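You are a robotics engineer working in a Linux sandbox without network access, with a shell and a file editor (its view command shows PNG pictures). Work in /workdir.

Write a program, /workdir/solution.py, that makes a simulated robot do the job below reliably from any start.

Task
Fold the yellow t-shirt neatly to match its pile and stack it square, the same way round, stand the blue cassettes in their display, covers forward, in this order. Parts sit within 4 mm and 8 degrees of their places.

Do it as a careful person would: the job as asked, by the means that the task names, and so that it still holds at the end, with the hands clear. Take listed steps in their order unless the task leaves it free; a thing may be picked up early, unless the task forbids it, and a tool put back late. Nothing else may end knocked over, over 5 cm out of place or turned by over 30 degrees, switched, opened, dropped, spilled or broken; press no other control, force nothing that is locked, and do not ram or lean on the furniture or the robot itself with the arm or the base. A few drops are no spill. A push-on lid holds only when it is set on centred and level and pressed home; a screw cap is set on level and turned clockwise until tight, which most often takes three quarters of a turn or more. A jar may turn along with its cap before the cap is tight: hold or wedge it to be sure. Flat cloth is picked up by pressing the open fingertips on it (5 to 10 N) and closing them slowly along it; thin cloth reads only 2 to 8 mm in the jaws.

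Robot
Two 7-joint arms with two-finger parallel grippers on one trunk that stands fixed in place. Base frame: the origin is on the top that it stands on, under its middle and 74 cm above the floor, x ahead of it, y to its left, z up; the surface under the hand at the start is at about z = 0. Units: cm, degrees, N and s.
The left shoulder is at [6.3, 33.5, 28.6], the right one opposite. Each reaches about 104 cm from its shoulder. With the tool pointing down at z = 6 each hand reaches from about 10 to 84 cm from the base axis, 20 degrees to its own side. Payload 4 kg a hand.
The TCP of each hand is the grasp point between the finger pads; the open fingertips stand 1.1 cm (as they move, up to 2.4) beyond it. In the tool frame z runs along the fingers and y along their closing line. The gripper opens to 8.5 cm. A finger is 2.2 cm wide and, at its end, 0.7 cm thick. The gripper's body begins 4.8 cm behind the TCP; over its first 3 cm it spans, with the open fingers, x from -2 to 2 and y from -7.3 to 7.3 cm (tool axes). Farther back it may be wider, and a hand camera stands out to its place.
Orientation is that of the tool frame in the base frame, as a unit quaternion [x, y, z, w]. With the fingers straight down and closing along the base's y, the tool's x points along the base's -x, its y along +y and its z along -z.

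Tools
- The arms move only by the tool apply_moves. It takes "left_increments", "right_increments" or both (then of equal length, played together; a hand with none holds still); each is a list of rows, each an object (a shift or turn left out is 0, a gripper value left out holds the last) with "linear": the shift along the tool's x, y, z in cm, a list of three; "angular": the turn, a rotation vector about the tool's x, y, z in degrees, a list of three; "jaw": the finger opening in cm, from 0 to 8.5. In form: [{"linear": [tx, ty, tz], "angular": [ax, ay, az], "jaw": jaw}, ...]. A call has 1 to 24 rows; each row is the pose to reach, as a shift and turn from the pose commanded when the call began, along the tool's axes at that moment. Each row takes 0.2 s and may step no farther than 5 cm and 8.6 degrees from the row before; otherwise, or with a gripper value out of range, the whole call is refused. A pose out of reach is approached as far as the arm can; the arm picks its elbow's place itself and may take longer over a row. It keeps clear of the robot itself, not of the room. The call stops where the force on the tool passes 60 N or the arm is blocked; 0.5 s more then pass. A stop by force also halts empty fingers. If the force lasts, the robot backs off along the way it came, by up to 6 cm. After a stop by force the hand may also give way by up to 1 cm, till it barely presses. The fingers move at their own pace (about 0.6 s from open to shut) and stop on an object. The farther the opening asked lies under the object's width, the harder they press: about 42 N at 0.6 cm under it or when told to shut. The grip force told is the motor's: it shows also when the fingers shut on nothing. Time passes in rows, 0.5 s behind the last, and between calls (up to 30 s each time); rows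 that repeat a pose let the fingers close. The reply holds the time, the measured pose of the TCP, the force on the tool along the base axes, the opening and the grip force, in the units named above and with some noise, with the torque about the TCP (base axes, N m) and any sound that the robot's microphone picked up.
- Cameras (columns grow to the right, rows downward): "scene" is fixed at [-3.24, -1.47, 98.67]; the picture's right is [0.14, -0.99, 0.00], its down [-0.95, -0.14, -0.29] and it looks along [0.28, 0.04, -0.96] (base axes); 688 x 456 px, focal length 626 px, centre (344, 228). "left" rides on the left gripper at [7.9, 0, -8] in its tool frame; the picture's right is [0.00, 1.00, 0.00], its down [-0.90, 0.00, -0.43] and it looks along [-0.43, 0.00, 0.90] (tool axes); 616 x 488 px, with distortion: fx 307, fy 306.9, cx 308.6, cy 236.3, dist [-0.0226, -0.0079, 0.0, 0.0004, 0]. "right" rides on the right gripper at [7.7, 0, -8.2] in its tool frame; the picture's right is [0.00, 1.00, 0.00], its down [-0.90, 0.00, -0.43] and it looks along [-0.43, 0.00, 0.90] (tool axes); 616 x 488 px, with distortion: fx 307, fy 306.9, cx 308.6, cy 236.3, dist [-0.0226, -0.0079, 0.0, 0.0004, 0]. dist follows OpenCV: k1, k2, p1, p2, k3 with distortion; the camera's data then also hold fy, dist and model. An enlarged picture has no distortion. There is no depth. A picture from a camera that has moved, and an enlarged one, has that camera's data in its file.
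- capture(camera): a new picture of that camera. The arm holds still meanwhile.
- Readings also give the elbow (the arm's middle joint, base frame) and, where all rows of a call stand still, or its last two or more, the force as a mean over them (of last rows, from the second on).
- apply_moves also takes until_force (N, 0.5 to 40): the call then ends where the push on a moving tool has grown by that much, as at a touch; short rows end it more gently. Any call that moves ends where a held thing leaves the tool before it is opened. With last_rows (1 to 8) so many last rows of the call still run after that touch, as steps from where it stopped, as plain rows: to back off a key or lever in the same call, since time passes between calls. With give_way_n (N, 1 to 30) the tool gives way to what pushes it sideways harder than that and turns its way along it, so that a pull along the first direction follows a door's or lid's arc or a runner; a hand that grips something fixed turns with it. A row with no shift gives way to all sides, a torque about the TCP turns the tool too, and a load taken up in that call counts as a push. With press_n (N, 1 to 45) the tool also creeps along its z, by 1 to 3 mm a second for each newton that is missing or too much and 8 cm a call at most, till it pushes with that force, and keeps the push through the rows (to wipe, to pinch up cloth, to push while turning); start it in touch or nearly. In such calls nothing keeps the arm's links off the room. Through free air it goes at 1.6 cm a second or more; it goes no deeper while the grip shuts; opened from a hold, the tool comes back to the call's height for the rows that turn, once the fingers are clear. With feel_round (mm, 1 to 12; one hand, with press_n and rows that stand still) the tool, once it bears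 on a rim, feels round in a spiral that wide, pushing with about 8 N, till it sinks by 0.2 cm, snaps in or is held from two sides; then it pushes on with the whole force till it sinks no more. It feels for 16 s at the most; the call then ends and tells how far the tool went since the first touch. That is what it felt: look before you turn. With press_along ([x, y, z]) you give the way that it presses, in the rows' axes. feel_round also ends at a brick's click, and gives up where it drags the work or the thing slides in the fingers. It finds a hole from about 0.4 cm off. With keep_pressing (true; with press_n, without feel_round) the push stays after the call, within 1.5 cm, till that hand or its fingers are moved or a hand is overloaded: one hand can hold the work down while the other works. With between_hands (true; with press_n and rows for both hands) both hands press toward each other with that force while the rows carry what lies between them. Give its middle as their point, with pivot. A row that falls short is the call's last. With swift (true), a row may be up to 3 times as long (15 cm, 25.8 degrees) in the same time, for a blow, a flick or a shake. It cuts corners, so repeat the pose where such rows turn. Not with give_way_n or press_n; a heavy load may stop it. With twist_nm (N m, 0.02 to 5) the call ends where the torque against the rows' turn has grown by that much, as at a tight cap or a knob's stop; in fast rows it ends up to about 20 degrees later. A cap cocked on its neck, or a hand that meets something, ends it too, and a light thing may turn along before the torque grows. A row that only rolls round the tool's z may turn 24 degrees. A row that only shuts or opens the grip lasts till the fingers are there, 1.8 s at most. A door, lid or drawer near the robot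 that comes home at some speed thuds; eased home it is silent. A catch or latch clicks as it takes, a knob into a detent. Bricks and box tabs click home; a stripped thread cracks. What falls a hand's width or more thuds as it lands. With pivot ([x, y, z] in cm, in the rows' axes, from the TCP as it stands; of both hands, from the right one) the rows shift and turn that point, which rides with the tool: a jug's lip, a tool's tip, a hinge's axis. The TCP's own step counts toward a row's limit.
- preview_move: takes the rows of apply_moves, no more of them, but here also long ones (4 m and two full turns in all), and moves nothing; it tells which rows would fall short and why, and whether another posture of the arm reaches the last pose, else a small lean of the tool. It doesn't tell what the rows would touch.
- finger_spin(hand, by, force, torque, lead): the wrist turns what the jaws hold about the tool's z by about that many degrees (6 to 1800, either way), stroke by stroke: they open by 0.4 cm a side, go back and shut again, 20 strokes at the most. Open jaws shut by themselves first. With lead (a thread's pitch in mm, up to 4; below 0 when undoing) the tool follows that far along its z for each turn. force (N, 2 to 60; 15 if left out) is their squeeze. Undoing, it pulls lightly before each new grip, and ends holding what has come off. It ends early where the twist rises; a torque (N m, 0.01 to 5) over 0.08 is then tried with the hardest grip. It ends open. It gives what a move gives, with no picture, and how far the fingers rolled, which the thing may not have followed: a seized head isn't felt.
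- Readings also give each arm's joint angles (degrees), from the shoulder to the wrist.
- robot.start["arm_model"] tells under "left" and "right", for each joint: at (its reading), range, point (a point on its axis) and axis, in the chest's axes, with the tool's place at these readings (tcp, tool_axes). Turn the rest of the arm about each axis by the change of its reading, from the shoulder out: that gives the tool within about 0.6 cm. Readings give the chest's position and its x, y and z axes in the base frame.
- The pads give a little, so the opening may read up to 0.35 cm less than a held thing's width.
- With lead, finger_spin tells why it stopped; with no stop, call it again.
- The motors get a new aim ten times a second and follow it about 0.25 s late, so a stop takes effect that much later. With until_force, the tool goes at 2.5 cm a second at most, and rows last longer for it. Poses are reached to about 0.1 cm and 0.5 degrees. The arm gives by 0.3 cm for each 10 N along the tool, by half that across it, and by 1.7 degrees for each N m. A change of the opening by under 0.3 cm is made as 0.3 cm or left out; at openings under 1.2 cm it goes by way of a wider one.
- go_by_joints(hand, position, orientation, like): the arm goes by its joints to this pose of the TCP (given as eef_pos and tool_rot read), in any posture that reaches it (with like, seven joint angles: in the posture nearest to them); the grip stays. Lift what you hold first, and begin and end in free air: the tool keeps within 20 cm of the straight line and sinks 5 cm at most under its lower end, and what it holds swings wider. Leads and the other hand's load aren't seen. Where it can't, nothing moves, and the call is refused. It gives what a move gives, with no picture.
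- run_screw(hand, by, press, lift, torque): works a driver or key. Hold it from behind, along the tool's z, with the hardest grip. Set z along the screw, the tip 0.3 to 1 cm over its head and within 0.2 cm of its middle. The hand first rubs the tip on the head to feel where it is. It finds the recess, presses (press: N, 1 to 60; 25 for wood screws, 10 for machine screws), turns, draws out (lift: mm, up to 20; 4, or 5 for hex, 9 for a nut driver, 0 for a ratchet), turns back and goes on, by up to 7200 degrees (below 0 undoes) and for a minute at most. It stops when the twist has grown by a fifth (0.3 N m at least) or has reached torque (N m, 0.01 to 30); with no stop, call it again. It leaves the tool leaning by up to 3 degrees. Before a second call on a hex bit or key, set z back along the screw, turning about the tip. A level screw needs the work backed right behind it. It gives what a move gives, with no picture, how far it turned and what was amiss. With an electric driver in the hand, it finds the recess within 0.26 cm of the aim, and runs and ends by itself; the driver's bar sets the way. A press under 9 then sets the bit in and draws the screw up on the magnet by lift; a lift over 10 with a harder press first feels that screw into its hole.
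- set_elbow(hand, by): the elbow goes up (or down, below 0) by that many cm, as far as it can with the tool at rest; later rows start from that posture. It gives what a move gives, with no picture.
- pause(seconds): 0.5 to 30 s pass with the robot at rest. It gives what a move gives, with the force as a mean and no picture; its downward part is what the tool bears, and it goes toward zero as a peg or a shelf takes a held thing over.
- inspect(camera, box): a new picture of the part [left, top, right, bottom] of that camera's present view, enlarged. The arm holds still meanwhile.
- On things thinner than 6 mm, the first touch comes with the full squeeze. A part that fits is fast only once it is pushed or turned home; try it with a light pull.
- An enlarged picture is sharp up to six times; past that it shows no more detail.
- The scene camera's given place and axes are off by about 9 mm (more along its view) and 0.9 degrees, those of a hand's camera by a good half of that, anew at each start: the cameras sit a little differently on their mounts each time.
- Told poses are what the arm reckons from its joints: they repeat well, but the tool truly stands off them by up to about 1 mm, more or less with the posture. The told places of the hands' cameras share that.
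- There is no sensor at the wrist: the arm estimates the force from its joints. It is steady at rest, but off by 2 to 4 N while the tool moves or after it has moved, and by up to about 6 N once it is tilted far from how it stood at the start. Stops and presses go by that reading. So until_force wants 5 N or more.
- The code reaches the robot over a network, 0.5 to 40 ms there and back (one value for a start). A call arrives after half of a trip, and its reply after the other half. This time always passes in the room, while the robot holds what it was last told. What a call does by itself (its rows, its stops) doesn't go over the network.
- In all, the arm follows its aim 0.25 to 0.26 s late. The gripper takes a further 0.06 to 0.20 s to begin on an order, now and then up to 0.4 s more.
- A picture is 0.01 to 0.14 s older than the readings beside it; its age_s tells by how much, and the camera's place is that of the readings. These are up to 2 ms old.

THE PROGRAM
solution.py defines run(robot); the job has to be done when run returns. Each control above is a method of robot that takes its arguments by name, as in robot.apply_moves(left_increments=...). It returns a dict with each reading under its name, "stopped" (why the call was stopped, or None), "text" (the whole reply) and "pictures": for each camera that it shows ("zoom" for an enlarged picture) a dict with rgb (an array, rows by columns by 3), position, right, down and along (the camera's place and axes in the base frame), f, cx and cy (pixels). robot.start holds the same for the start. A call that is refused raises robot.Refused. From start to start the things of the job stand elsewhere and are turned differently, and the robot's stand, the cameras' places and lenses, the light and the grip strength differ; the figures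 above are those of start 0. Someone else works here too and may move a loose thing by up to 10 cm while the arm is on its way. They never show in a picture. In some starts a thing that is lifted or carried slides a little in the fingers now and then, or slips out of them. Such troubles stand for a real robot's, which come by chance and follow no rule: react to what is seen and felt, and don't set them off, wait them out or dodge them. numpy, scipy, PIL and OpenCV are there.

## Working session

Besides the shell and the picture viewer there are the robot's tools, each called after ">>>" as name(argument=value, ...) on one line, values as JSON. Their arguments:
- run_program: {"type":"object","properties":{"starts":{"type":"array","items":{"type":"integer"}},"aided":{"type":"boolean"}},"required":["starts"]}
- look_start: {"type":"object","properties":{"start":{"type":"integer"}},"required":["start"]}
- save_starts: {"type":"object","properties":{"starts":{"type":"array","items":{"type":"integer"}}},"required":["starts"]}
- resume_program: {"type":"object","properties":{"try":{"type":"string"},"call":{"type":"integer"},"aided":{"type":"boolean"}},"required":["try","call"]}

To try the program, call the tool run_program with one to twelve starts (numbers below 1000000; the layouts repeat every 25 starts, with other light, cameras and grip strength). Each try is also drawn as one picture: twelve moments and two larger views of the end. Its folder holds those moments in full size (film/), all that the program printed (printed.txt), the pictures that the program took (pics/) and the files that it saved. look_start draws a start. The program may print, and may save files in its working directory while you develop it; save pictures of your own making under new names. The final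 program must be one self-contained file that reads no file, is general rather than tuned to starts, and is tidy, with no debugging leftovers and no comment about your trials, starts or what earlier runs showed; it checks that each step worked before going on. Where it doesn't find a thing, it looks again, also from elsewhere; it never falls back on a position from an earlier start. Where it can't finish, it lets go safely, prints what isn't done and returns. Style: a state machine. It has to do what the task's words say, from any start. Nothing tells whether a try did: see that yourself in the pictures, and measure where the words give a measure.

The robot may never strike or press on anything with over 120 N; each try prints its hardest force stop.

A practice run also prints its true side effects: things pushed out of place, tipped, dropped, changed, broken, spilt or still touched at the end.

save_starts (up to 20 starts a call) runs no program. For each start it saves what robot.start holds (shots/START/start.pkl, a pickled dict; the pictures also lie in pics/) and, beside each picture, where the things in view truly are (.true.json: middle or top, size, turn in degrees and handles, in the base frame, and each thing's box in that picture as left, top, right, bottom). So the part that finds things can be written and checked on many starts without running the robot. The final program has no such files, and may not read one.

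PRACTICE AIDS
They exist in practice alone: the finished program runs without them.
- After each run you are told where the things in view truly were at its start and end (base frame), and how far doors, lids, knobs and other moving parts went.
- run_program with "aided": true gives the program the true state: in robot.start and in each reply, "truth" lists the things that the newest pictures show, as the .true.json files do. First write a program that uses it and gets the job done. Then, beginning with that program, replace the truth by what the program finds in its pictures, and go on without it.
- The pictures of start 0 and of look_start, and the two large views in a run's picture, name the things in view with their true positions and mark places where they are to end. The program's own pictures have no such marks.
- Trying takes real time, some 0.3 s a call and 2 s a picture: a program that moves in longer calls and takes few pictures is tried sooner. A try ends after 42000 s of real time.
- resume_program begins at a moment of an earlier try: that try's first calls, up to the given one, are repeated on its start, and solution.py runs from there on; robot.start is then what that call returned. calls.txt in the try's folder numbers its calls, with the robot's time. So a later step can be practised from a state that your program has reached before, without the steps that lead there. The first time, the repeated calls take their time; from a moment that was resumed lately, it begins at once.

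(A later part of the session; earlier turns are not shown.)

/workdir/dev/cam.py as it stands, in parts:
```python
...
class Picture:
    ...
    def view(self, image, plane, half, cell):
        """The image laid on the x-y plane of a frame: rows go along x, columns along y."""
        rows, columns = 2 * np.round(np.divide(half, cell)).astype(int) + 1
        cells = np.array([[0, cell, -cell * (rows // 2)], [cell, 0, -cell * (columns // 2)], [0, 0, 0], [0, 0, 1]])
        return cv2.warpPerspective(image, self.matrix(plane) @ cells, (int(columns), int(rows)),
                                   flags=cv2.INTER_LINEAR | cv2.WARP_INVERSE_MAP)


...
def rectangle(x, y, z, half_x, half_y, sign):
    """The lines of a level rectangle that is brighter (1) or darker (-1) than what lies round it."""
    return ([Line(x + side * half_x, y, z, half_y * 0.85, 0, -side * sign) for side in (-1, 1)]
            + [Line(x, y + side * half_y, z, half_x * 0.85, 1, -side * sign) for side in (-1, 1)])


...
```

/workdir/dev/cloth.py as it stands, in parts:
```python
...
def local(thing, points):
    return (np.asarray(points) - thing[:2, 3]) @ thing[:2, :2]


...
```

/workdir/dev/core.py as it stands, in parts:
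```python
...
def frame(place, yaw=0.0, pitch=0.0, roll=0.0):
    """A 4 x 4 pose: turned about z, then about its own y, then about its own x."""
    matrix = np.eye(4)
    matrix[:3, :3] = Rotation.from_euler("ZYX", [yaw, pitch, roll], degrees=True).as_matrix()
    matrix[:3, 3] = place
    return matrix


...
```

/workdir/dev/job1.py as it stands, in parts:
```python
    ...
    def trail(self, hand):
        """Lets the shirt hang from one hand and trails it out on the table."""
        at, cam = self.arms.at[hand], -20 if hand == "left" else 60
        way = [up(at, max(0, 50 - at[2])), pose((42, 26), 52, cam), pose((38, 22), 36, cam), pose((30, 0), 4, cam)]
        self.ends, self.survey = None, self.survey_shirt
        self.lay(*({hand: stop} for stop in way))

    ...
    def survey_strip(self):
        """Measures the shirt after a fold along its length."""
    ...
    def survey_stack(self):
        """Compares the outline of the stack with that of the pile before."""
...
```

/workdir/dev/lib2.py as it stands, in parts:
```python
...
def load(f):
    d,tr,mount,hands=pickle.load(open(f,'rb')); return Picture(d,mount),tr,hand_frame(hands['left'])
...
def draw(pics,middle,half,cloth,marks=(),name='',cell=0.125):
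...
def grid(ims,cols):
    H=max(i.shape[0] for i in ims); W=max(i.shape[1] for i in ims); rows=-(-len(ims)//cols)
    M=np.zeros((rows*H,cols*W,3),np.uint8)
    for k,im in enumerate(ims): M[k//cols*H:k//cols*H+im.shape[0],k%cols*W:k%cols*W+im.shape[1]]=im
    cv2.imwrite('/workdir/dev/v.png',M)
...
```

>>> run_program(starts=[0,1,2,3,4,5,6,7,8,9,10,11], aided=true)

```text
start 0: the program did not end by itself; ended at 10710 s after 14030 calls; force stops 0; side effects: none; picture: runs/017_start0/film.png
truly, at the start (base frame, cm): yellow kids t-shirt middle [29.3, 20.9, 3.2], its own corners (two of the hem, then the upper outer ends) [[21.4, 20.5, 0.1], [28.6, 21.4, 0.1], [34.2, 11.1, 0.1], [23.8, 28.6, 0.1]], the middle of its top edge [37.7, 18.7, 0.5], 20% lying open; stepped cassette stand middle [24.7, -18.5, 4.4], turned 90.0 degrees; blue album cassette middle [41.7, -25.3, 4.4], turned 179.0 degrees; blue album cassette middle [41.7, -20.9, 4.4], turned -179.0 degrees; blue album cassette middle [41.8, -16.5, 4.4], turned 180.0 degrees; blue album cassette middle [41.8, -12.1, 4.4], turned 179.0 degrees; white tape board middle [31.9, -18.6, 0.5], turned 90.0 degrees
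truly, at the end (base frame, cm): yellow kids t-shirt middle [34.5, 22.8, 0.6], its own corners (two of the hem, then the upper outer ends) [[16.7, 28.8, 0.2], [23.1, 29.8, 0.8], [54.7, 29.6, -5.7], [33.3, 8.0, 0.7]], the middle of its top edge [46.8, 9.1, 0.2], 65% lying open; stepped cassette stand middle [24.7, -18.5, 4.4], turned 90.0 degrees; blue album cassette middle [41.7, -25.3, 4.4], turned 179.0 degrees; blue album cassette middle [41.7, -20.9, 4.4], turned -179.0 degrees; blue album cassette middle [41.8, -12.1, 4.4], turned 179.0 degrees; folded yellow t-shirt middle [29.6, 54.8, 4.0], turned 84.0 degrees; folded yellow t-shirt middle [28.6, 55.1, 1.9], turned 81.0 degrees; black shirt board middle [29.0, 54.4, 0.5], turned 83.0 degrees
a hand fell short of its goal
finish: a hand fell short of its goal
finish: a hand fell short of its goal
finish: a hand fell short of its goal
finish: a hand fell short of its goal
finish: a hand fell short of its goal
finish: a hand fell short of its goal
finish: a hand fell short of its goal
finish: a hand fell short of its goal
finish: a hand fell short of its goal
finish: a hand fell short of its goal
finish: a hand fell short of its goal
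finish: a hand fell short of its goal
finish: a hand fell short of its goal
finish: a hand fell short of its goal
finish: a hand fell short of its goal
finish: a hand fell short of its goal
finish: a hand fell short of its goal
finish: a hand fell short of its goal
finish: a hand fell short of its goal
finish: a hand fell short of its goal
finish: a hand fell short of its goal
finish: a hand fell short of its goal
finish: a hand fell short of its goal
finish: a hand fell short of its goal
finish: a hand fell short of its goal
finish: a hand fell short of its goal
finish: a hand fell short of its goal
finish: a hand fell short of its goal
finish: a hand fell short of its goal
finish: a hand fell short of its goal
finish: a hand fell short of its goal
finish: a hand fell short of its goal
finish: a hand fell short of its goal
finish: a hand fell short of its goal
finish: a hand fell short of its goal
finish: a hand fell short of its goal
finish: a hand fell short of its goal
finish: a hand fell short of its goal
finish: a hand fell short of its goal
finish: a hand fell short of its goal
finish: a hand fell short of its goal
finish: a hand fell short of its goal
finish: a hand fell short of its goal
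finish: a hand fell short of its goal
finish: a hand fell short of its goal
finish: a hand fell short of its goal
finish: a hand fell short of its goal
finish: a hand fell short of its goal
finish: a hand fell short of its goal
finish: a hand fell short of its goal
finish: a hand fell short of its goal
finish: a hand fell short of its goal
finish: a hand fell short of its goal
finish: a hand fell short of its goal
finish: a hand fell short of its goal
finish: a hand fell short of its goal
finish: a hand fell short of its goal
finish: a hand fell short of its goal
finish: a hand fell short of its goal
finish: a hand fell short of its goal
finish: a hand fell short of its goal
finish: a hand fell short of its goal
finish: a hand fell short of its goal
finish: a hand fell short of its goal
finish: a hand fell short of its goal

start 1: the program ran to its end; ended at 360 s after 116 calls; force stops 0; side effects: kids tee is still touched; picture: runs/017_start1/film.png
truly, at the start (base frame, cm): yellow kids t-shirt middle [28.7, 19.1, 3.2], its own corners (two of the hem, then the upper outer ends) [[36.6, 19.5, 0.1], [29.4, 18.6, 0.1], [23.8, 28.9, 0.1], [34.2, 11.4, 0.1]], the middle of its top edge [20.3, 21.3, 0.5], 20% lying open; stepped cassette stand middle [23.4, -19.7, 4.4], turned 87.0 degrees; blue album cassette middle [40.1, -27.1, 4.4], turned 176.0 degrees; blue album cassette middle [40.3, -22.7, 4.4], turned 178.0 degrees; blue album cassette middle [40.5, -18.3, 4.4], turned 177.0 degrees; blue album cassette middle [40.7, -13.9, 4.4], turned 176.0 degrees; white tape board middle [30.6, -20.1, 0.5], turned 87.0 degrees; pink polishing cloth middle [13.8, -53.6, 1.8], its own corners [[14.8, -64.8, 0.1], [13.1, -55.4, 0.1], [4.8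, -47.8, 0.1], [23.6, -52.1, 0.1]], 32% lying open
truly, at the end (base frame, cm): yellow kids t-shirt middle [38.3, 13.3, 9.2], its own corners (two of the hem, then the upper outer ends) [[32.6, 18.8, 0.1], [37.3, 16.9, 0.2], [43.1, 12.7, 0.2], [43.5, 13.9, 1.1]], the middle of its top edge [42.7, 12.7, 4.0], 13% lying open; stepped cassette stand middle [23.4, -19.7, 4.4], turned 87.0 degrees; blue album cassette middle [40.1, -27.1, 4.4], turned 176.0 degrees; blue album cassette middle [40.3, -22.7, 4.4], turned 178.0 degrees; blue album cassette middle [40.5, -18.3, 4.4], turned 177.0 degrees; blue album cassette middle [40.7, -13.9, 4.4], turned 176.0 degrees; folded yellow t-shirt middle [31.9, 55.9, 4.0], turned 77.0 degrees; white tape board middle [30.6, -20.1, 0.5], turned 87.0 degrees; folded yellow t-shirt middle [30.9, 56.0, 1.9], turned 74.0 degrees; black shirt board middle [31.3, 55.6, 0.5], turned 75.0 degrees
stack_shirt: the fingers do not catch the cloth
stack_shirt: stopped in row 8 (right hand): the arm was blocked (hand on the other arm); the commanded pose is now the measured one
open_shirt: a hand fell short of its goal
let_go: a hand fell short of its goal
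Not done: the t-shirt is not stacked; the cassettes are not all in the display

start 2: the program ran to its end; ended at 403 s after 155 calls; force stops 0; side effects: none; picture: runs/017_start2/film.png
truly, at the start (base frame, cm): yellow kids t-shirt middle [28.7, 19.1, 3.2], its own corners (two of the hem, then the upper outer ends) [[36.6, 19.5, 0.1], [29.4, 18.6, 0.1], [23.8, 28.9, 0.1], [34.2, 11.4, 0.1]], the middle of its top edge [20.3, 21.3, 0.5], 20% lying open; stepped cassette stand middle [22.1, -19.0, 4.4], turned 88.0 degrees; blue album cassette middle [38.9, -26.1, 4.4], turned 177.0 degrees; blue album cassette middle [39.0, -21.7, 4.4], turned 179.0 degrees; blue album cassette middle [39.1, -17.3, 4.4], turned 178.0 degrees; blue album cassette middle [39.3, -12.9, 4.4], turned 177.0 degrees; white tape board middle [29.3, -19.2, 0.5], turned 88.0 degrees; pink polishing cloth middle [13.8, -53.6, 1.8], its own corners [[14.8, -64.8, 0.1], [13.1, -55.4, 0.1], [4.8, -47.8, 0.1], [23.6, -52.1, 0.1]], 32% lying open
truly, at the end (base frame, cm): yellow kids t-shirt middle [40.8, 25.5, 1.6], its own corners (two of the hem, then the upper outer ends) [[33.1, 14.9, 0.4], [25.5, 37.6, 2.1], [35.1, 20.8, 0.1], [55.3, 28.4, 1.2]], the middle of its top edge [51.3, 25.9, -1.5], 37% lying open; stepped cassette stand middle [22.1, -19.0, 4.4], turned 88.0 degrees; blue album cassette middle [38.9, -26.1, 4.4], turned 177.0 degrees; blue album cassette middle [39.0, -21.7, 4.4], turned 179.0 degrees; blue album cassette middle [39.1, -17.3, 4.4], turned 178.0 degrees; blue album cassette middle [39.3, -12.9, 4.4], turned 177.0 degrees; white tape board middle [29.3, -19.2, 0.5], turned 88.0 degrees; pink polishing cloth middle [13.8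, -53.6, 1.8], its own corners [[14.8, -64.8, 0.1], [13.1, -55.4, 0.1], [4.8, -47.8, 0.1], [23.6, -52.1, 0.1]], 32% lying open
spread_shirt: stopped in row 14 (left hand): the held thing left the tool; the commanded pose is now the measured one
Not done: the t-shirt is not stacked; the cassettes are not all in the display

start 3: the program ran to its end; ended at 284 s after 96 calls; force stops 0; side effects: kids tee is still touched; picture: runs/017_start3/film.png
truly, at the start (base frame, cm): yellow kids t-shirt middle [28.7, 19.1, 3.2], its own corners (two of the hem, then the upper outer ends) [[36.6, 19.5, 0.1], [29.4, 18.6, 0.1], [23.8, 28.9, 0.1], [34.2, 11.4, 0.1]], the middle of its top edge [20.3, 21.3, 0.5], 20% lying open; stepped cassette stand middle [22.2, -21.4, 4.4], turned 95.0 degrees; blue album cassette middle [39.6, -26.6, 4.4], turned -176.0 degrees; blue album cassette middle [39.3, -22.2, 4.4], turned -174.0 degrees; blue album cassette middle [38.9, -17.9, 4.4], turned -175.0 degrees; blue album cassette middle [38.5, -13.5, 4.4], turned -176.0 degrees; white tape board middle [29.3, -20.9, 0.5], turned 95.0 degrees; pink polishing cloth middle [13.8, -53.6, 1.8], its own corners [[14.8, -64.8, 0.1], [13.1, -55.4, 0.1], [4.8, -47.8, 0.1], [23.6, -52.1, 0.1]], 32% lying open
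truly, at the end (base frame, cm): yellow kids t-shirt middle [37.4, 13.6, 10.7], its own corners (two of the hem, then the upper outer ends) [[31.7, 14.3, 0.2], [37.4, 18.4, 0.1], [41.4, 11.2, 0.1], [42.9, 17.6, 2.7]], the middle of its top edge [41.4, 11.9, 5.5], 13% lying open; stepped cassette stand middle [22.2, -21.4, 4.4], turned 95.0 degrees; blue album cassette middle [39.6, -26.6, 4.4], turned -176.0 degrees; blue album cassette middle [39.3, -22.2, 4.4], turned -174.0 degrees; blue album cassette middle [38.9, -17.9, 4.4], turned -175.0 degrees; blue album cassette middle [38.5, -13.5, 4.4], turned -176.0 degrees; folded yellow t-shirt middle [31.1, 52.8, 4.0], turned 97.0 degrees; white tape board middle [29.3, -20.9, 0.5], turned 95.0 degrees; folded yellow t-shirt middle [30.0, 51.9, 1.9], turned 94.0 degrees; black shirt board middle [30.7, 52.3, 0.5], turned 96.0 degrees
stack_shirt: a hand fell short of its goal
open_shirt: a hand fell short of its goal
let_go: a hand fell short of its goal
Not done: the t-shirt is not stacked; the cassettes are not all in the display

start 4: the program did not end by itself; ended at 10724 s after 14135 calls; force stops 0; side effects: none; picture: runs/017_start4/film.png
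truly, at the start (base frame, cm): yellow kids t-shirt middle [29.3, 20.9, 3.2], its own corners (two of the hem, then the upper outer ends) [[21.4, 20.5, 0.1], [28.6, 21.4, 0.1], [34.2, 11.1, 0.1], [23.8, 28.6, 0.1]], the middle of its top edge [37.7, 18.7, 0.5], 20% lying open; stepped cassette stand middle [24.0, -21.0, 4.4], turned 94.0 degrees; blue album cassette middle [41.4, -26.5, 4.4], turned -177.0 degrees; blue album cassette middle [41.1, -22.2, 4.4], turned -175.0 degrees; blue album cassette middle [40.8, -17.8, 4.4], turned -176.0 degrees; blue album cassette middle [40.6, -13.4, 4.4], turned -177.0 degrees; white tape board middle [31.2, -20.6, 0.5], turned 94.0 degrees
truly, at the end (base frame, cm): yellow kids t-shirt middle [35.3, 26.6, 0.9], its own corners (two of the hem, then the upper outer ends) [[42.2, 3.9, 0.2], [16.3, 19.4, 0.2], [21.0, 39.0, 0.8], [54.3, 30.0, -7.1]], the middle of its top edge [36.4, 24.7, 2.4], 54% lying open; stepped cassette stand middle [24.0, -21.0, 4.4], turned 94.0 degrees; blue album cassette middle [41.4, -26.5, 4.4], turned -177.0 degrees; blue album cassette middle [41.1, -22.2, 4.4], turned -175.0 degrees; blue album cassette middle [40.8, -17.8, 4.4], turned -176.0 degrees; blue album cassette middle [40.6, -13.4, 4.4], turned -177.0 degrees; folded yellow t-shirt middle [26.3, 56.3, 4.0], turned 95.0 degrees; folded yellow t-shirt middle [25.1, 55.5, 1.9], turned 92.0 degrees; black shirt board middle [25.8, 55.7, 0.5], turned 93.0 degrees
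a hand fell short of its goal
finish: a hand fell short of its goal
finish: a hand fell short of its goal
finish: a hand fell short of its goal
finish: a hand fell short of its goal
finish: a hand fell short of its goal
finish: a hand fell short of its goal
finish: a hand fell short of its goal
finish: a hand fell short of its goal
finish: a hand fell short of its goal
finish: a hand fell short of its goal
finish: a hand fell short of its goal
finish: a hand fell short of its goal
finish: a hand fell short of its goal
finish: a hand fell short of its goal
finish: a hand fell short of its goal
finish: a hand fell short of its goal
finish: a hand fell short of its goal
finish: a hand fell short of its goal
finish: a hand fell short of its goal
finish: a hand fell short of its goal
finish: a hand fell short of its goal
finish: a hand fell short of its goal
finish: a hand fell short of its goal
finish: a hand fell short of its goal
finish: a hand fell short of its goal
finish: a hand fell short of its goal
finish: a hand fell short of its goal
finish: a hand fell short of its goal
finish: a hand fell short of its goal
finish: a hand fell short of its goal
finish: a hand fell short of its goal
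finish: a hand fell short of its goal
finish: a hand fell short of its goal
finish: a hand fell short of its goal
finish: a hand fell short of its goal
finish: a hand fell short of its goal
finish: a hand fell short of its goal
finish: a hand fell short of its goal
finish: a hand fell short of its goal
finish: a hand fell short of its goal
finish: a hand fell short of its goal
finish: a hand fell short of its goal
finish: a hand fell short of its goal
finish: a hand fell short of its goal
finish: a hand fell short of its goal
finish: a hand fell short of its goal
finish: a hand fell short of its goal
finish: a hand fell short of its goal
finish: a hand fell short of its goal
finish: a hand fell short of its goal
finish: a hand fell short of its goal
finish: a hand fell short of its goal
finish: a hand fell short of its goal
finish: a hand fell short of its goal
finish: a hand fell short of its goal
finish: a hand fell short of its goal
finish: a hand fell short of its goal
finish: a hand fell short of its goal
finish: a hand fell short of its goal
finish: a hand fell short of its goal
finish: a hand fell short of its goal
finish: a hand fell short of its goal
finish: a hand fell short of its goal
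finish: a hand fell short of its goal
finish: a hand fell short of its goal

start 5: the program did not end by itself; ended at 10484 s after 13833 calls; force stops 0; side effects: none; picture: runs/017_start5/film.png
truly, at the start (base frame, cm): yellow kids t-shirt middle [29.3, 20.9, 3.2], its own corners (two of the hem, then the upper outer ends) [[21.4, 20.5, 0.1], [28.6, 21.4, 0.1], [34.2, 11.1, 0.1], [23.8, 28.6, 0.1]], the middle of its top edge [37.7, 18.7, 0.5], 20% lying open; stepped cassette stand middle [22.4, -20.0, 4.4], turned 89.0 degrees; blue album cassette middle [39.3, -26.8, 4.4], turned 178.0 degrees; blue album cassette middle [39.4, -22.4, 4.4], turned -180.0 degrees; blue album cassette middle [39.5, -18.0, 4.4], turned 179.0 degrees; blue album cassette middle [39.5, -13.6, 4.4], turned 178.0 degrees; white tape board middle [29.6, -20.1, 0.5], turned 89.0 degrees
truly, at the end (base frame, cm): yellow kids t-shirt middle [31.5, 26.6, 0.9], its own corners (two of the hem, then the upper outer ends) [[52.2, 26.2, -4.0], [43.6, 11.9, 0.2], [16.4, 14.9, 1.4], [24.9, 24.6, 0.1]], the middle of its top edge [25.8, 36.1, 3.6], 54% lying open; stepped cassette stand middle [22.4, -20.0, 4.4], turned 89.0 degrees; blue album cassette middle [39.3, -26.8, 4.4], turned 178.0 degrees; blue album cassette middle [39.4, -22.4, 4.4], turned -180.0 degrees; blue album cassette middle [39.5, -18.0, 4.4], turned 179.0 degrees; blue album cassette middle [39.5, -13.6, 4.4], turned 178.0 degrees; folded yellow t-shirt middle [31.6, 56.0, 4.0], turned 114.0 degrees; folded yellow t-shirt middle [30.9, 55.3, 1.9], turned 111.0 degrees; black shirt board middle [31.3, 55.4, 0.5], turned 112.0 degrees
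a hand fell short of its goal
finish: a hand fell short of its goal
finish: a hand fell short of its goal
finish: a hand fell short of its goal
finish: a hand fell short of its goal
finish: a hand fell short of its goal
finish: a hand fell short of its goal
finish: a hand fell short of its goal
finish: a hand fell short of its goal
finish: a hand fell short of its goal
finish: a hand fell short of its goal
finish: a hand fell short of its goal
finish: a hand fell short of its goal
finish: a hand fell short of its goal
finish: a hand fell short of its goal
finish: a hand fell short of its goal
finish: a hand fell short of its goal
finish: a hand fell short of its goal
finish: a hand fell short of its goal
finish: a hand fell short of its goal
finish: a hand fell short of its goal
finish: a hand fell short of its goal
finish: a hand fell short of its goal
finish: a hand fell short of its goal
finish: a hand fell short of its goal
finish: a hand fell short of its goal
finish: a hand fell short of its goal
finish: a hand fell short of its goal
finish: a hand fell short of its goal
finish: a hand fell short of its goal
finish: a hand fell short of its goal
finish: a hand fell short of its goal
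finish: a hand fell short of its goal
finish: a hand fell short of its goal
finish: a hand fell short of its goal
finish: a hand fell short of its goal
finish: a hand fell short of its goal
finish: a hand fell short of its goal
finish: a hand fell short of its goal
finish: a hand fell short of its goal
finish: a hand fell short of its goal
finish: a hand fell short of its goal
finish: a hand fell short of its goal
finish: a hand fell short of its goal
finish: a hand fell short of its goal
finish: a hand fell short of its goal
finish: a hand fell short of its goal
finish: a hand fell short of its goal
finish: a hand fell short of its goal
finish: a hand fell short of its goal
finish: a hand fell short of its goal
finish: a hand fell short of its goal
finish: a hand fell short of its goal
finish: a hand fell short of its goal
finish: a hand fell short of its goal
finish: a hand fell short of its goal
finish: a hand fell short of its goal
finish: a hand fell short of its goal
finish: a hand fell short of its goal
finish: a hand fell short of its goal
finish: a hand fell short of its goal
finish: a hand fell short of its goal
finish: a hand fell short of its goal
finish: a hand fell short of its goal
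finish: a hand fell short of its goal
finish: a hand fell short of its goal

start 6: the program did not end by itself; ended at 10466 s after 14340 calls; force stops 0; side effects: none; picture: runs/017_start6/film.png
truly, at the start (base frame, cm): yellow kids t-shirt middle [28.7, 19.1, 3.2], its own corners (two of the hem, then the upper outer ends) [[36.6, 19.5, 0.1], [29.4, 18.6, 0.1], [23.8, 28.9, 0.1], [34.2, 11.4, 0.1]], the middle of its top edge [20.3, 21.3, 0.5], 20% lying open; stepped cassette stand middle [23.8, -19.0, 4.4], turned 91.0 degrees; blue album cassette middle [40.9, -25.4, 4.4], turned 180.0 degrees; blue album cassette middle [40.8, -21.0, 4.4], turned -178.0 degrees; blue album cassette middle [40.7, -16.6, 4.4], turned -179.0 degrees; blue album cassette middle [40.6, -12.2, 4.4], turned 180.0 degrees; white tape board middle [31.0, -18.9, 0.5], turned 91.0 degrees
truly, at the end (base frame, cm): yellow kids t-shirt middle [37.0, 29.0, 0.5], its own corners (two of the hem, then the upper outer ends) [[15.6, 14.2, 0.6], [24.8, 40.7, 1.7], [50.2, 35.5, -7.2], [25.5, 36.4, 0.5]], the middle of its top edge [47.0, 25.7, 0.2], 45% lying open; stepped cassette stand middle [23.8, -19.0, 4.4], turned 91.0 degrees; blue album cassette middle [40.9, -25.4, 4.4], turned 180.0 degrees; blue album cassette middle [40.8, -21.0, 4.4], turned -178.0 degrees; blue album cassette middle [40.7, -16.6, 4.4], turned -179.0 degrees; blue album cassette middle [40.6, -12.2, 4.4], turned 180.0 degrees; folded yellow t-shirt middle [27.4, 55.1, 4.0], turned 104.0 degrees; folded yellow t-shirt middle [26.4, 53.8, 1.9], turned 102.0 degrees; black shirt board middle [27.0, 54.5, 0.5], turned 103.0 degrees
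a hand fell short of its goal
finish: a hand fell short of its goal
finish: a hand fell short of its goal
finish: a hand fell short of its goal
finish: a hand fell short of its goal
finish: a hand fell short of its goal
finish: a hand fell short of its goal
finish: a hand fell short of its goal
finish: a hand fell short of its goal
finish: a hand fell short of its goal
finish: a hand fell short of its goal
finish: a hand fell short of its goal
finish: a hand fell short of its goal
finish: a hand fell short of its goal
finish: a hand fell short of its goal
finish: a hand fell short of its goal
finish: a hand fell short of its goal
finish: a hand fell short of its goal
finish: a hand fell short of its goal
finish: a hand fell short of its goal
finish: a hand fell short of its goal
finish: a hand fell short of its goal
finish: a hand fell short of its goal
finish: a hand fell short of its goal
finish: a hand fell short of its goal
finish: a hand fell short of its goal
finish: a hand fell short of its goal
finish: a hand fell short of its goal
finish: a hand fell short of its goal
finish: a hand fell short of its goal
finish: a hand fell short of its goal
finish: a hand fell short of its goal
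finish: a hand fell short of its goal
finish: a hand fell short of its goal
finish: a hand fell short of its goal
finish: a hand fell short of its goal
finish: a hand fell short of its goal
finish: a hand fell short of its goal
finish: a hand fell short of its goal
finish: a hand fell short of its goal
finish: a hand fell short of its goal
finish: a hand fell short of its goal
finish: a hand fell short of its goal
finish: a hand fell short of its goal
finish: a hand fell short of its goal
finish: a hand fell short of its goal
finish: a hand fell short of its goal
finish: a hand fell short of its goal
finish: a hand fell short of its goal
finish: a hand fell short of its goal
finish: a hand fell short of its goal
finish: a hand fell short of its goal
finish: a hand fell short of its goal
finish: a hand fell short of its goal
finish: a hand fell short of its goal
finish: a hand fell short of its goal
finish: a hand fell short of its goal
finish: a hand fell short of its goal
finish: a hand fell short of its goal
finish: a hand fell short of its goal
finish: a hand fell short of its goal
finish: a hand fell short of its goal
finish: a hand fell short of its goal
finish: a hand fell short of its goal
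finish: a hand fell short of its goal
finish: a hand fell short of its goal

start 7: the program ran to its end; ended at 408 s after 157 calls; force stops 0; side effects: none; picture: runs/017_start7/film.png
truly, at the start (base frame, cm): yellow kids t-shirt middle [28.7, 19.1, 3.2], its own corners (two of the hem, then the upper outer ends) [[36.6, 19.5, 0.1], [29.4, 18.6, 0.1], [23.8, 28.9, 0.1], [34.2, 11.4, 0.1]], the middle of its top edge [20.3, 21.3, 0.5], 20% lying open; stepped cassette stand middle [22.2, -20.0, 4.4], turned 98.0 degrees; blue album cassette middle [39.9, -24.2, 4.4], turned -173.0 degrees; blue album cassette middle [39.3, -19.8, 4.4], turned -171.0 degrees; blue album cassette middle [38.7, -15.5, 4.4], turned -172.0 degrees; blue album cassette middle [38.1, -11.1, 4.4], turned -173.0 degrees; white tape board middle [29.3, -19.0, 0.5], turned 98.0 degrees
truly, at the end (base frame, cm): yellow kids t-shirt middle [32.6, 27.3, 1.1], its own corners (two of the hem, then the upper outer ends) [[56.4, 28.7, -1.1], [32.2, 15.5, 1.3], [21.3, 39.7, 0.1], [36.7, 7.1, 0.8]], the middle of its top edge [17.7, 24.6, 0.2], 47% lying open; stepped cassette stand middle [22.2, -20.0, 4.4], turned 98.0 degrees; blue album cassette middle [39.9, -24.2, 4.4], turned -173.0 degrees; blue album cassette middle [39.3, -19.8, 4.4], turned -171.0 degrees; blue album cassette middle [38.7, -15.5, 4.4], turned -172.0 degrees; blue album cassette middle [38.1, -11.1, 4.4], turned -173.0 degrees; white tape board middle [29.3, -19.0, 0.5], turned 98.0 degrees; pink polishing cloth middle [13.8, -53.6, 1.8], its own corners [[14.8, -64.8, 0.1], [13.1, -55.4, 0.1], [4.8, -47.8, 0.1], [23.6, -52.1, 0.1]], 32% lying open
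stack_shirt: stopped in row 8 (right hand): the arm was blocked (hand on the other arm); the commanded pose is now the measured one
open_shirt: a hand fell short of its goal
Not done: the t-shirt is not stacked; the cassettes are not all in the display

start 8: the program ran to its end; ended at 415 s after 160 calls; force stops 0; side effects: none; picture: runs/017_start8/film.png
truly, at the start (base frame, cm): yellow kids t-shirt middle [29.3, 20.9, 3.2], its own corners (two of the hem, then the upper outer ends) [[21.4, 20.5, 0.1], [28.6, 21.4, 0.1], [34.2, 11.1, 0.1], [23.8, 28.6, 0.1]], the middle of its top edge [37.7, 18.7, 0.5], 20% lying open; stepped cassette stand middle [20.3, -18.9, 4.4], turned 87.0 degrees; blue album cassette middle [36.9, -26.4, 4.4], turned 176.0 degrees; blue album cassette middle [37.1, -22.0, 4.4], turned 178.0 degrees; blue album cassette middle [37.4, -17.6, 4.4], turned 177.0 degrees; blue album cassette middle [37.6, -13.2, 4.4], turned 176.0 degrees; white tape board middle [27.5, -19.3, 0.5], turned 87.0 degrees; pink polishing cloth middle [13.8, -53.6, 1.8], its own corners [[14.8, -64.8, 0.1], [13.1, -55.4, 0.1], [4.8, -47.8, 0.1], [23.6, -52.1, 0.1]], 32% lying open
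truly, at the end (base frame, cm): yellow kids t-shirt middle [19.0, 15.1, 0.8], its own corners (two of the hem, then the upper outer ends) [[21.7, 27.8, 0.5], [34.3, 15.1, 0.2], [17.8, -9.4, 1.2], [27.0, 29.7, 0.1]], the middle of its top edge [30.5, 10.4, 0.7], 48% lying open; stepped cassette stand middle [20.3, -18.9, 4.4], turned 87.0 degrees; blue album cassette middle [36.9, -26.4, 4.4], turned 176.0 degrees; blue album cassette middle [37.1, -22.0, 4.4], turned 178.0 degrees; blue album cassette middle [37.4, -17.6, 4.4], turned 177.0 degrees; blue album cassette middle [37.6, -13.2, 4.4], turned 176.0 degrees; white tape board middle [27.5, -19.3, 0.5], turned 87.0 degrees
Not done: the t-shirt is not stacked; the cassettes are not all in the display

start 9: the program ran to its end; ended at 258 s after 97 calls; force stops 2, the hardest at 65 N; side effects: kids tee is still touched; picture: runs/017_start9/film.png
truly, at the start (base frame, cm): yellow kids t-shirt middle [29.3, 20.9, 3.2], its own corners (two of the hem, then the upper outer ends) [[21.4, 20.5, 0.1], [28.6, 21.4, 0.1], [34.2, 11.1, 0.1], [23.8, 28.6, 0.1]], the middle of its top edge [37.7, 18.7, 0.5], 20% lying open; stepped cassette stand middle [22.0, -20.1, 4.4], turned 89.0 degrees; blue album cassette middle [38.9, -27.0, 4.4], turned 178.0 degrees; blue album cassette middle [39.0, -22.6, 4.4], turned -180.0 degrees; blue album cassette middle [39.1, -18.2, 4.4], turned 179.0 degrees; blue album cassette middle [39.1, -13.8, 4.4], turned 178.0 degrees; white tape board middle [29.2, -20.2, 0.5], turned 89.0 degrees; pink polishing cloth middle [13.8, -53.6, 1.8], its own corners [[14.8, -64.8, 0.1], [13.1, -55.4, 0.1], [4.8, -47.8, 0.1], [23.6, -52.1, 0.1]], 32% lying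 open
truly, at the end (base frame, cm): yellow kids t-shirt middle [33.3, 38.3, 23.0], its own corners (two of the hem, then the upper outer ends) [[36.8, 39.6, 13.8], [33.3, 43.2, 7.8], [30.7, 32.3, 7.9], [30.8, 41.7, 20.1]], the middle of its top edge [37.8, 36.5, 16.7], 11% lying open; stepped cassette stand middle [22.0, -20.1, 4.4], turned 89.0 degrees; blue album cassette middle [38.9, -27.0, 4.4], turned 178.0 degrees; blue album cassette middle [39.0, -22.6, 4.4], turned -180.0 degrees; blue album cassette middle [39.1, -18.2, 4.4], turned 179.0 degrees; blue album cassette middle [39.1, -13.8, 4.4], turned 178.0 degrees; folded yellow t-shirt middle [24.3, 57.8, 4.0], turned 99.0 degrees; folded yellow t-shirt middle [23.2, 56.7, 1.9], turned 96.0 degrees; black shirt board middle [23.9, 57.3, 0.5], turned 97.0 degrees
stack_shirt: the fingers do not catch the cloth
stack_shirt: stopped in row 12 (right hand): the force on the tool passed its limit at 65 N (the readings are from after the stop) (hand on the other arm); the commanded pose is now the measured one
let_go: stopped in row 6 (right hand): the arm was blocked (hand on the other arm); the commanded pose is now the measured one
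Not done: the t-shirt is not stacked; the cassettes are not all in the display

start 10: the program did not end by itself; ended at 10461 s after 14246 calls; force stops 0; side effects: none; picture: runs/017_start10/film.png
truly, at the start (base frame, cm): yellow kids t-shirt middle [28.7, 19.1, 3.2], its own corners (two of the hem, then the upper outer ends) [[36.6, 19.5, 0.1], [29.4, 18.6, 0.1], [23.8, 28.9, 0.1], [34.2, 11.4, 0.1]], the middle of its top edge [20.3, 21.3, 0.5], 20% lying open; stepped cassette stand middle [23.3, -19.5, 4.4], turned 92.0 degrees; blue album cassette middle [40.5, -25.5, 4.4], turned -179.0 degrees; blue album cassette middle [40.3, -21.1, 4.4], turned -177.0 degrees; blue album cassette middle [40.2, -16.7, 4.4], turned -178.0 degrees; blue album cassette middle [40.0, -12.3, 4.4], turned -179.0 degrees; white tape board middle [30.5, -19.2, 0.5], turned 92.0 degrees
truly, at the end (base frame, cm): yellow kids t-shirt middle [32.3, 28.8, 1.2], its own corners (two of the hem, then the upper outer ends) [[53.1, 28.7, -2.0], [43.0, 10.7, 0.2], [17.6, 25.7, 0.1], [23.8, 22.4, 0.1]], the middle of its top edge [25.1, 38.3, 2.1], 46% lying open; stepped cassette stand middle [23.3, -19.5, 4.4], turned 92.0 degrees; blue album cassette middle [40.5, -25.5, 4.4], turned -179.0 degrees; blue album cassette middle [40.3, -21.1, 4.4], turned -177.0 degrees; blue album cassette middle [40.2, -16.7, 4.4], turned -178.0 degrees; blue album cassette middle [40.0, -12.3, 4.4], turned -179.0 degrees; folded yellow t-shirt middle [33.5, 56.7, 4.0], turned 83.0 degrees; folded yellow t-shirt middle [32.5, 57.1, 1.9], turned 81.0 degrees; black shirt board middle [32.9, 56.3, 0.5], turned 82.0 degrees
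a hand fell short of its goal
finish: a hand fell short of its goal
finish: a hand fell short of its goal
finish: a hand fell short of its goal
finish: a hand fell short of its goal
finish: a hand fell short of its goal
finish: a hand fell short of its goal
finish: a hand fell short of its goal
finish: a hand fell short of its goal
finish: a hand fell short of its goal
finish: a hand fell short of its goal
finish: a hand fell short of its goal
finish: a hand fell short of its goal
finish: a hand fell short of its goal
finish: a hand fell short of its goal
finish: a hand fell short of its goal
finish: a hand fell short of its goal
finish: a hand fell short of its goal
finish: a hand fell short of its goal
finish: a hand fell short of its goal
finish: a hand fell short of its goal
finish: a hand fell short of its goal
finish: a hand fell short of its goal
finish: a hand fell short of its goal
finish: a hand fell short of its goal
finish: a hand fell short of its goal
finish: a hand fell short of its goal
finish: a hand fell short of its goal
finish: a hand fell short of its goal
finish: a hand fell short of its goal
finish: a hand fell short of its goal
finish: a hand fell short of its goal
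finish: a hand fell short of its goal
finish: a hand fell short of its goal
finish: a hand fell short of its goal
finish: a hand fell short of its goal
finish: a hand fell short of its goal
finish: a hand fell short of its goal
finish: a hand fell short of its goal
finish: a hand fell short of its goal
finish: a hand fell short of its goal
finish: a hand fell short of its goal
finish: a hand fell short of its goal
finish: a hand fell short of its goal
finish: a hand fell short of its goal
finish: a hand fell short of its goal
finish: a hand fell short of its goal
finish: a hand fell short of its goal
finish: a hand fell short of its goal
finish: a hand fell short of its goal
finish: a hand fell short of its goal
finish: a hand fell short of its goal
finish: a hand fell short of its goal
finish: a hand fell short of its goal
finish: a hand fell short of its goal
finish: a hand fell short of its goal
finish: a hand fell short of its goal
finish: a hand fell short of its goal
finish: a hand fell short of its goal
finish: a hand fell short of its goal
finish: a hand fell short of its goal
finish: a hand fell short of its goal
finish: a hand fell short of its goal
finish: a hand fell short of its goal
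finish: a hand fell short of its goal
finish: a hand fell short of its goal

start 11: the program did not end by itself; ended at 10954 s after 14662 calls; force stops 0; side effects: none; picture: runs/017_start11/film.png
truly, at the start (base frame, cm): yellow kids t-shirt middle [29.3, 20.9, 3.2], its own corners (two of the hem, then the upper outer ends) [[21.4, 20.5, 0.1], [28.6, 21.4, 0.1], [34.2, 11.1, 0.1], [23.8, 28.6, 0.1]], the middle of its top edge [37.7, 18.7, 0.5], 20% lying open; stepped cassette stand middle [24.7, -20.7, 4.4], turned 96.0 degrees; blue album cassette middle [42.3, -25.4, 4.4], turned -175.0 degrees; blue album cassette middle [41.9, -21.0, 4.4], turned -173.0 degrees; blue album cassette middle [41.4, -16.7, 4.4], turned -174.0 degrees; blue album cassette middle [40.9, -12.3, 4.4], turned -175.0 degrees; white tape board middle [31.9, -19.9, 0.5], turned 96.0 degrees
truly, at the end (base frame, cm): yellow kids t-shirt middle [33.9, 26.7, 0.8], its own corners (two of the hem, then the upper outer ends) [[25.6, 39.2, 0.4], [31.4, 24.3, 0.6], [53.1, 29.5, -6.5], [16.5, 15.3, 0.1]], the middle of its top edge [39.7, 14.7, 0.3], 51% lying open; stepped cassette stand middle [24.7, -20.7, 4.4], turned 96.0 degrees; blue album cassette middle [42.3, -25.4, 4.4], turned -175.0 degrees; blue album cassette middle [41.9, -21.0, 4.4], turned -173.0 degrees; blue album cassette middle [41.4, -16.7, 4.4], turned -174.0 degrees; blue album cassette middle [40.9, -12.3, 4.4], turned -175.0 degrees
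a hand fell short of its goal
finish: a hand fell short of its goal
finish: a hand fell short of its goal
finish: a hand fell short of its goal
finish: a hand fell short of its goal
finish: a hand fell short of its goal
finish: a hand fell short of its goal
finish: a hand fell short of its goal
finish: a hand fell short of its goal
finish: a hand fell short of its goal
finish: a hand fell short of its goal
finish: a hand fell short of its goal
finish: a hand fell short of its goal
finish: a hand fell short of its goal
finish: a hand fell short of its goal
finish: a hand fell short of its goal
finish: a hand fell short of its goal
finish: a hand fell short of its goal
finish: a hand fell short of its goal
finish: a hand fell short of its goal
finish: a hand fell short of its goal
finish: a hand fell short of its goal
finish: a hand fell short of its goal
finish: a hand fell short of its goal
finish: a hand fell short of its goal
finish: a hand fell short of its goal
finish: a hand fell short of its goal
finish: a hand fell short of its goal
finish: a hand fell short of its goal
finish: a hand fell short of its goal
finish: a hand fell short of its goal
finish: a hand fell short of its goal
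finish: a hand fell short of its goal
finish: a hand fell short of its goal
finish: a hand fell short of its goal
finish: a hand fell short of its goal
finish: a hand fell short of its goal
finish: a hand fell short of its goal
finish: a hand fell short of its goal
finish: a hand fell short of its goal
finish: a hand fell short of its goal
finish: a hand fell short of its goal
finish: a hand fell short of its goal
finish: a hand fell short of its goal
finish: a hand fell short of its goal
finish: a hand fell short of its goal
finish: a hand fell short of its goal
finish: a hand fell short of its goal
finish: a hand fell short of its goal
finish: a hand fell short of its goal
finish: a hand fell short of its goal
finish: a hand fell short of its goal
finish: a hand fell short of its goal
finish: a hand fell short of its goal
finish: a hand fell short of its goal
finish: a hand fell short of its goal
finish: a hand fell short of its goal
finish: a hand fell short of its goal
finish: a hand fell short of its goal
finish: a hand fell short of its goal
finish: a hand fell short of its goal
finish: a hand fell short of its goal
finish: a hand fell short of its goal
finish: a hand fell short of its goal
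finish: a hand fell short of its goal
finish: a hand fell short of its goal
```

```bash
cd /workdir
for s in 0 1 2 3 4 5 6 7 8 9 10 11; do head -n 700 runs/017_start$s/log.txt > /tmp/l; cp /tmp/l runs/017_start$s/log.txt; echo "== $s $(grep -E '^(body|strip|stack|TROUBLE)' runs/017_start$s/log.txt | grep -v 'fell short' | head -6 | sed -E 's/([0-9]\.[0-9])[0-9]+/\1/g; s/ +/ /g' | cut -c1-90 | tr '\n' '|')"; done
```

```text
== 0 body False False [31.8 8. 77.2 ] [32.4 29.1 0.5] 29.8|body True False [ 8.1 11.9 7.0] [31.2 44.2 0.5] 28.8|body False False [29.5 6.1 71.9] [32.1 31.1 0.3] 31.4|body True True [ 8.4 11.2 10.8] [31.4 43.9 0.3] 29.8|strip [ 33.3 36.6 -90. ] [23.6 43.4 0.4] 1.3 7.6 [24.6 -4.1]|strip [ 30.8 36.8 -91.4] [15.8 44.1 0.3] 0.1 1.6 [24.4 1.2]|
== 1 body False False [34.4 9.3 75.9] [30.2 27.1 1.3] 30.1|body True True [ 7.9 10.8 10.0] [31.5 44.4 0.2] 30.0|strip [ 30.1 37.9 -85.7] [23.4 44.1 0.2] 1.2 8.1 [25.1 -4.0]|strip [ 27.7 37.8 -88.5] [15.9 44.7 0.3] 0.2 2.1 [25.1 1.0]|TROUBLE the fingers do not catch the cloth|strip [ 29.2 36.9 -93.6] [16.0 43.9 0.3] 0.3 4.5 [24.1 1.7]|
== 2 body False False [34.5 9.4 77.1] [29.9 27.5 1.7] 30.0|body True True [ 7.8 10.4 11.4] [31.8 44.4 0.3] 29.6|strip [ 37.7 37.1 -87.8] [23.5 43.7 0.2] 1.9 0.9 [24.9 -4.2]|strip [ 34.8 37. -90. ] [15.8 44. 0.2] 0.1 2.9 [24.6 1.7]|stack -0.3 22.8 -13.5 11.8 [3.4 0.1]|body False False [ 34.5 39.8 -80.5] [30.9 23.9 17.3] 28.6|
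== 3 body False False [31.1 9.4 71.1] [32.1 27.1 1.3] 29.5|body True True [ 7.1 10.9 7.7] [32.1 44.2 0.2] 29.4|strip [ 36.6 37.3 -85.6] [23.5 43.8 0.8] 2.3 1.5 [25.1 -3.8]|strip [ 34.4 37.3 -88.5] [16.1 44.0 0.3 ] 0.2 3.1 [24.8 1.4 ]|
== 4 body False True [32.4 7.2 79.0] [32.2 30.5 0.7] 29.4|body True True [ 9.7 10.6 7.8] [31.0 43.5 0.3] 29.1|strip [ 32.7 37.1 -88.5] [23.8 43.9 0.2] 2.2 7.1 [24.1 -3.5]|strip [ 30.1 37.2 -90.7] [16.2 44.5 0.1] 0.3 2.3 [24.1 2.5]|stack -0.8 21.7 -10.2 11.5 [2.3 1.1]|TROUBLE a hand does not hold the cloth|
== 5 body False True [32.3 7.1 78.5] [32.2 29.3 0.8 ] 29.5|body True True [ 8.9 10.9 6.3] [31.2 44.1 0.1] 30.6|strip [ 32.2 37.3 -87.1] [24.0 43.9 0.2] 1.5 6.0 [24.5 -3.5]|strip [ 29.6 37.4 -90. ] [16.6 44.6 0.4] -0.0 1.1 [24.6 1.8]|TROUBLE the fingers do not catch the cloth|strip [ 32.2 34.5 -97.3 ] [16.9 43.2 0.6] 0.1 4.0 [23.1 2.5]|
== 6 body False False [34.8 8.4 78.4] [30.8 28.5 1.2] 30.1|body True True [ 8.4 10.8 8.5] [31.3 44.4 0.1] 30.2|strip [ 38.1 36.9 -90.7] [22.7 43.6 0.5] 1.4 2.9 [25.2 -3.6 ]|strip [ 35.8 36.8 -94.2] [15.8 44.2 0.4] 0.3 2.5 [24.9 2.2]|stack -1.6 22.2 -13.1 12.6 [3.6 0.9]|body False False [ 35.2 36.5 -120.4] [23.9 21.2 18.5 ] 30.5|
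== 7 body False False [35.1 7.7 81.0] [29.7 29.6 1.6] 31.0|body True True [ 8.7 10.9 8.4 ] [31.5 44.1 0.3] 30.6|strip [ 37.9 36.4 -90. ] [24.4 43.8 0.2] 0.8 1.9 [25. -4.1]|strip [ 34.7 36.6 -92.9 ] [15.9 44.0 0.3] 0.1 4.1 [24.9 0.5]|TROUBLE stopped in row 8 (right hand): the arm was blocked (hand on the other arm); the co|
== 8 body False True [31.9 6.9 79.0] [32.2 30.4 1.2] 29.7|body True True [ 9.5 10.8 9.6] [31.1 43.7 0.2] 29.7|strip [ 31.8 36.4 -90. ] [23. 43.2 0.6] 0.9 9.2 [23.6 -3.2]|strip [ 29.0 36.8 -92.1] [16.3 44.1 1.1] 0.3 1.6 [24.0 0.4]|stack -0.7 21.7 -10.1 12.4 [4. 0.1]|body False False [ 35.0 38.2 -87.5] [32.6 25.5 12.7] 29.2|
== 9 body False True [30.8 6.1 75.9] [32.3 30.8 0.7] 30.0|body True True [ 9.5 11.1 6.4] [31.3 43.8 0.2 ] 29.1|strip [ 32.4 37.1 -88.5] [23.7 44.1 0.1] 1.6 7.2 [24.4 -3.8]|strip [ 28.9 36.8 -89.2] [16.0 44.4 0.3 ] 0.0 1.4 [24.5 1.2]|TROUBLE the fingers do not catch the cloth|strip [ 30.6 35.9 -95.7] [16.5 43.2 0.4 ] 0.0 4.4 [23.0 2.2]|
== 10 body False False [34.4 8.7 77.0] [30.9 27.6 1.0] 30.9|body True True [ 8.3 10.8 7.8] [31.5 44.4 0.2] 30.5|strip [ 37.3 36.9 -88.5] [23.3 43.5 0.4] 1.5 2.1 [25.1 -3.7]|strip [ 34.6 36.8 -89.2] [16.3 43.9 0.4] 0.4 0.7 [24.9 1.3 ]|stack -1.8 21.8 -12.9 11.9 [2.0 0.4]|body False False [ 37.8 37.9 -117.3] [29.0 22.5 10.0] 29.9|
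== 11 body False True [31.6 6.3 77.6] [32.4 31.0 0.7] 29.5|body True True [10.3 10.8 8.9] [31.4 43.5 0.3] 29.1|strip [ 39.3 35. -91.4] [25.8 42.0 5.3] 0.9 0.4 [22.4 -3.8]|
```

```bash
cd /workdir/dev; cat > t23.py <<'E'
from lib2 import *
run=sys.argv[1]; ims=[]
for s in sys.argv[2:]:
    fs=sorted(glob.glob(f'../runs/{run}_start{s}/*survey_strip.pkl'))
    st=sorted(glob.glob(f'../runs/{run}_start{s}/*survey_stack.pkl'))
    logs=open(f'../runs/{run}_start{s}/log.txt').read()
    seq=re.findall(r'STATE (\w+)|pic (\w+)',logs); pics=[]; 
    k=[i for i,(a,b) in enumerate(seq) if a=='stack_shirt']
    if k:
        n=[b for a,b in seq[:k[0]] if b][-1]; p,tr,h=load(f'../runs/{run}_start{s}/{n}.pkl')
        c=[t for t in tr if 'kids' in t['name']][0]
        a=draw([p],np.array([c['centre'][0],15,0.6]),(13,24),None,[q[:2] for q in c['own_corners']],s,cell=0.16)
    else: a=np.zeros((163,301,3),np.uint8)
    b=np.zeros((163,163,3),np.uint8)
    if st:
        p,tr,h=load(st[-1]); P=[t for t in tr if 'folded' in t['name'] and t['centre'][2]>3]; c=[t for t in tr if 'kids' in t['name']][0]
        if P:
            F=frame([*P[0]['centre'][:2],6.3],P[0]['yaw']-90); b=np.ascontiguousarray(p.view(p.rgb,F,(14.6,14.6),0.18)[:,:,::-1])
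            px=lambda x,y:(int(round(81+y/0.18)),int(round(81+x/0.18)))
            cv2.rectangle(b,px(-11.45,-9.45),px(11.45,9.45),(255,0,0))
            for q in c['own_corners']: cv2.circle(b,px(*local(F,q[:2])),2,(0,0,255),-1)
            print(s,'corners',local(F,np.array(c['corners'])[:,:2]).round(1).tolist(),'z',[q[2] for q in c['own_corners']],'neck',local(F,c['neck'][:2]).round(1),'top',c['top_z'])
    ims.append(np.hstack([a[:163],b[:163]]))
grid(ims,3)
E
python3 t23.py 017 0 1 2 3 4 5 6 7 8 9 10 11
```

```text
0 corners [[11.1, 7.3], [-5.8, 13.4], [-7.0, -11.2], [10.9, -8.6]] z [6.7, 5.0, 7.2, 6.2] neck [-8.9 -0.4] top 8.5
2 corners [[11.1, -7.9], [9.9, 7.9], [-8.0, 13.5], [-6.5, -12.3]] z [5.7, 3.5, 5.5, 7.5] neck [-10.   -1.1] top 8.5
4 corners [[11.3, -8.1], [10.9, 7.9], [-6.8, 8.9], [-6.1, -11.7]] z [7.4, 7.0, 5.9, 5.8] neck [-8.9 -2. ] top 9.6
5 corners [[12.4, -8.6], [11.3, 7.9], [-7.4, 8.4], [-7.3, -9.9]] z [6.2, 6.7, 6.8, 6.9] neck [-8.2 -4.4] top 8.9
6 corners [[12.2, -8.5], [9.4, 8.3], [-8.0, 13.1], [-5.6, -12.6]] z [7.2, 2.4, 6.5, 6.1] neck [-9.  -2.9] top 7.9
8 corners [[11.2, -6.6], [11.0, 7.6], [-7.5, 9.5], [-8.7, -10.5]] z [6.0, 7.7, 6.0, 5.9] neck [-9.  -0.8] top 9.4
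10 corners [[11.8, 7.7], [-7.1, 12.2], [-7.9, -9.7], [12.7, -6.9]] z [6.6, 5.5, 5.6, 5.8] neck [-8.4 -0.5] top 8.4
```

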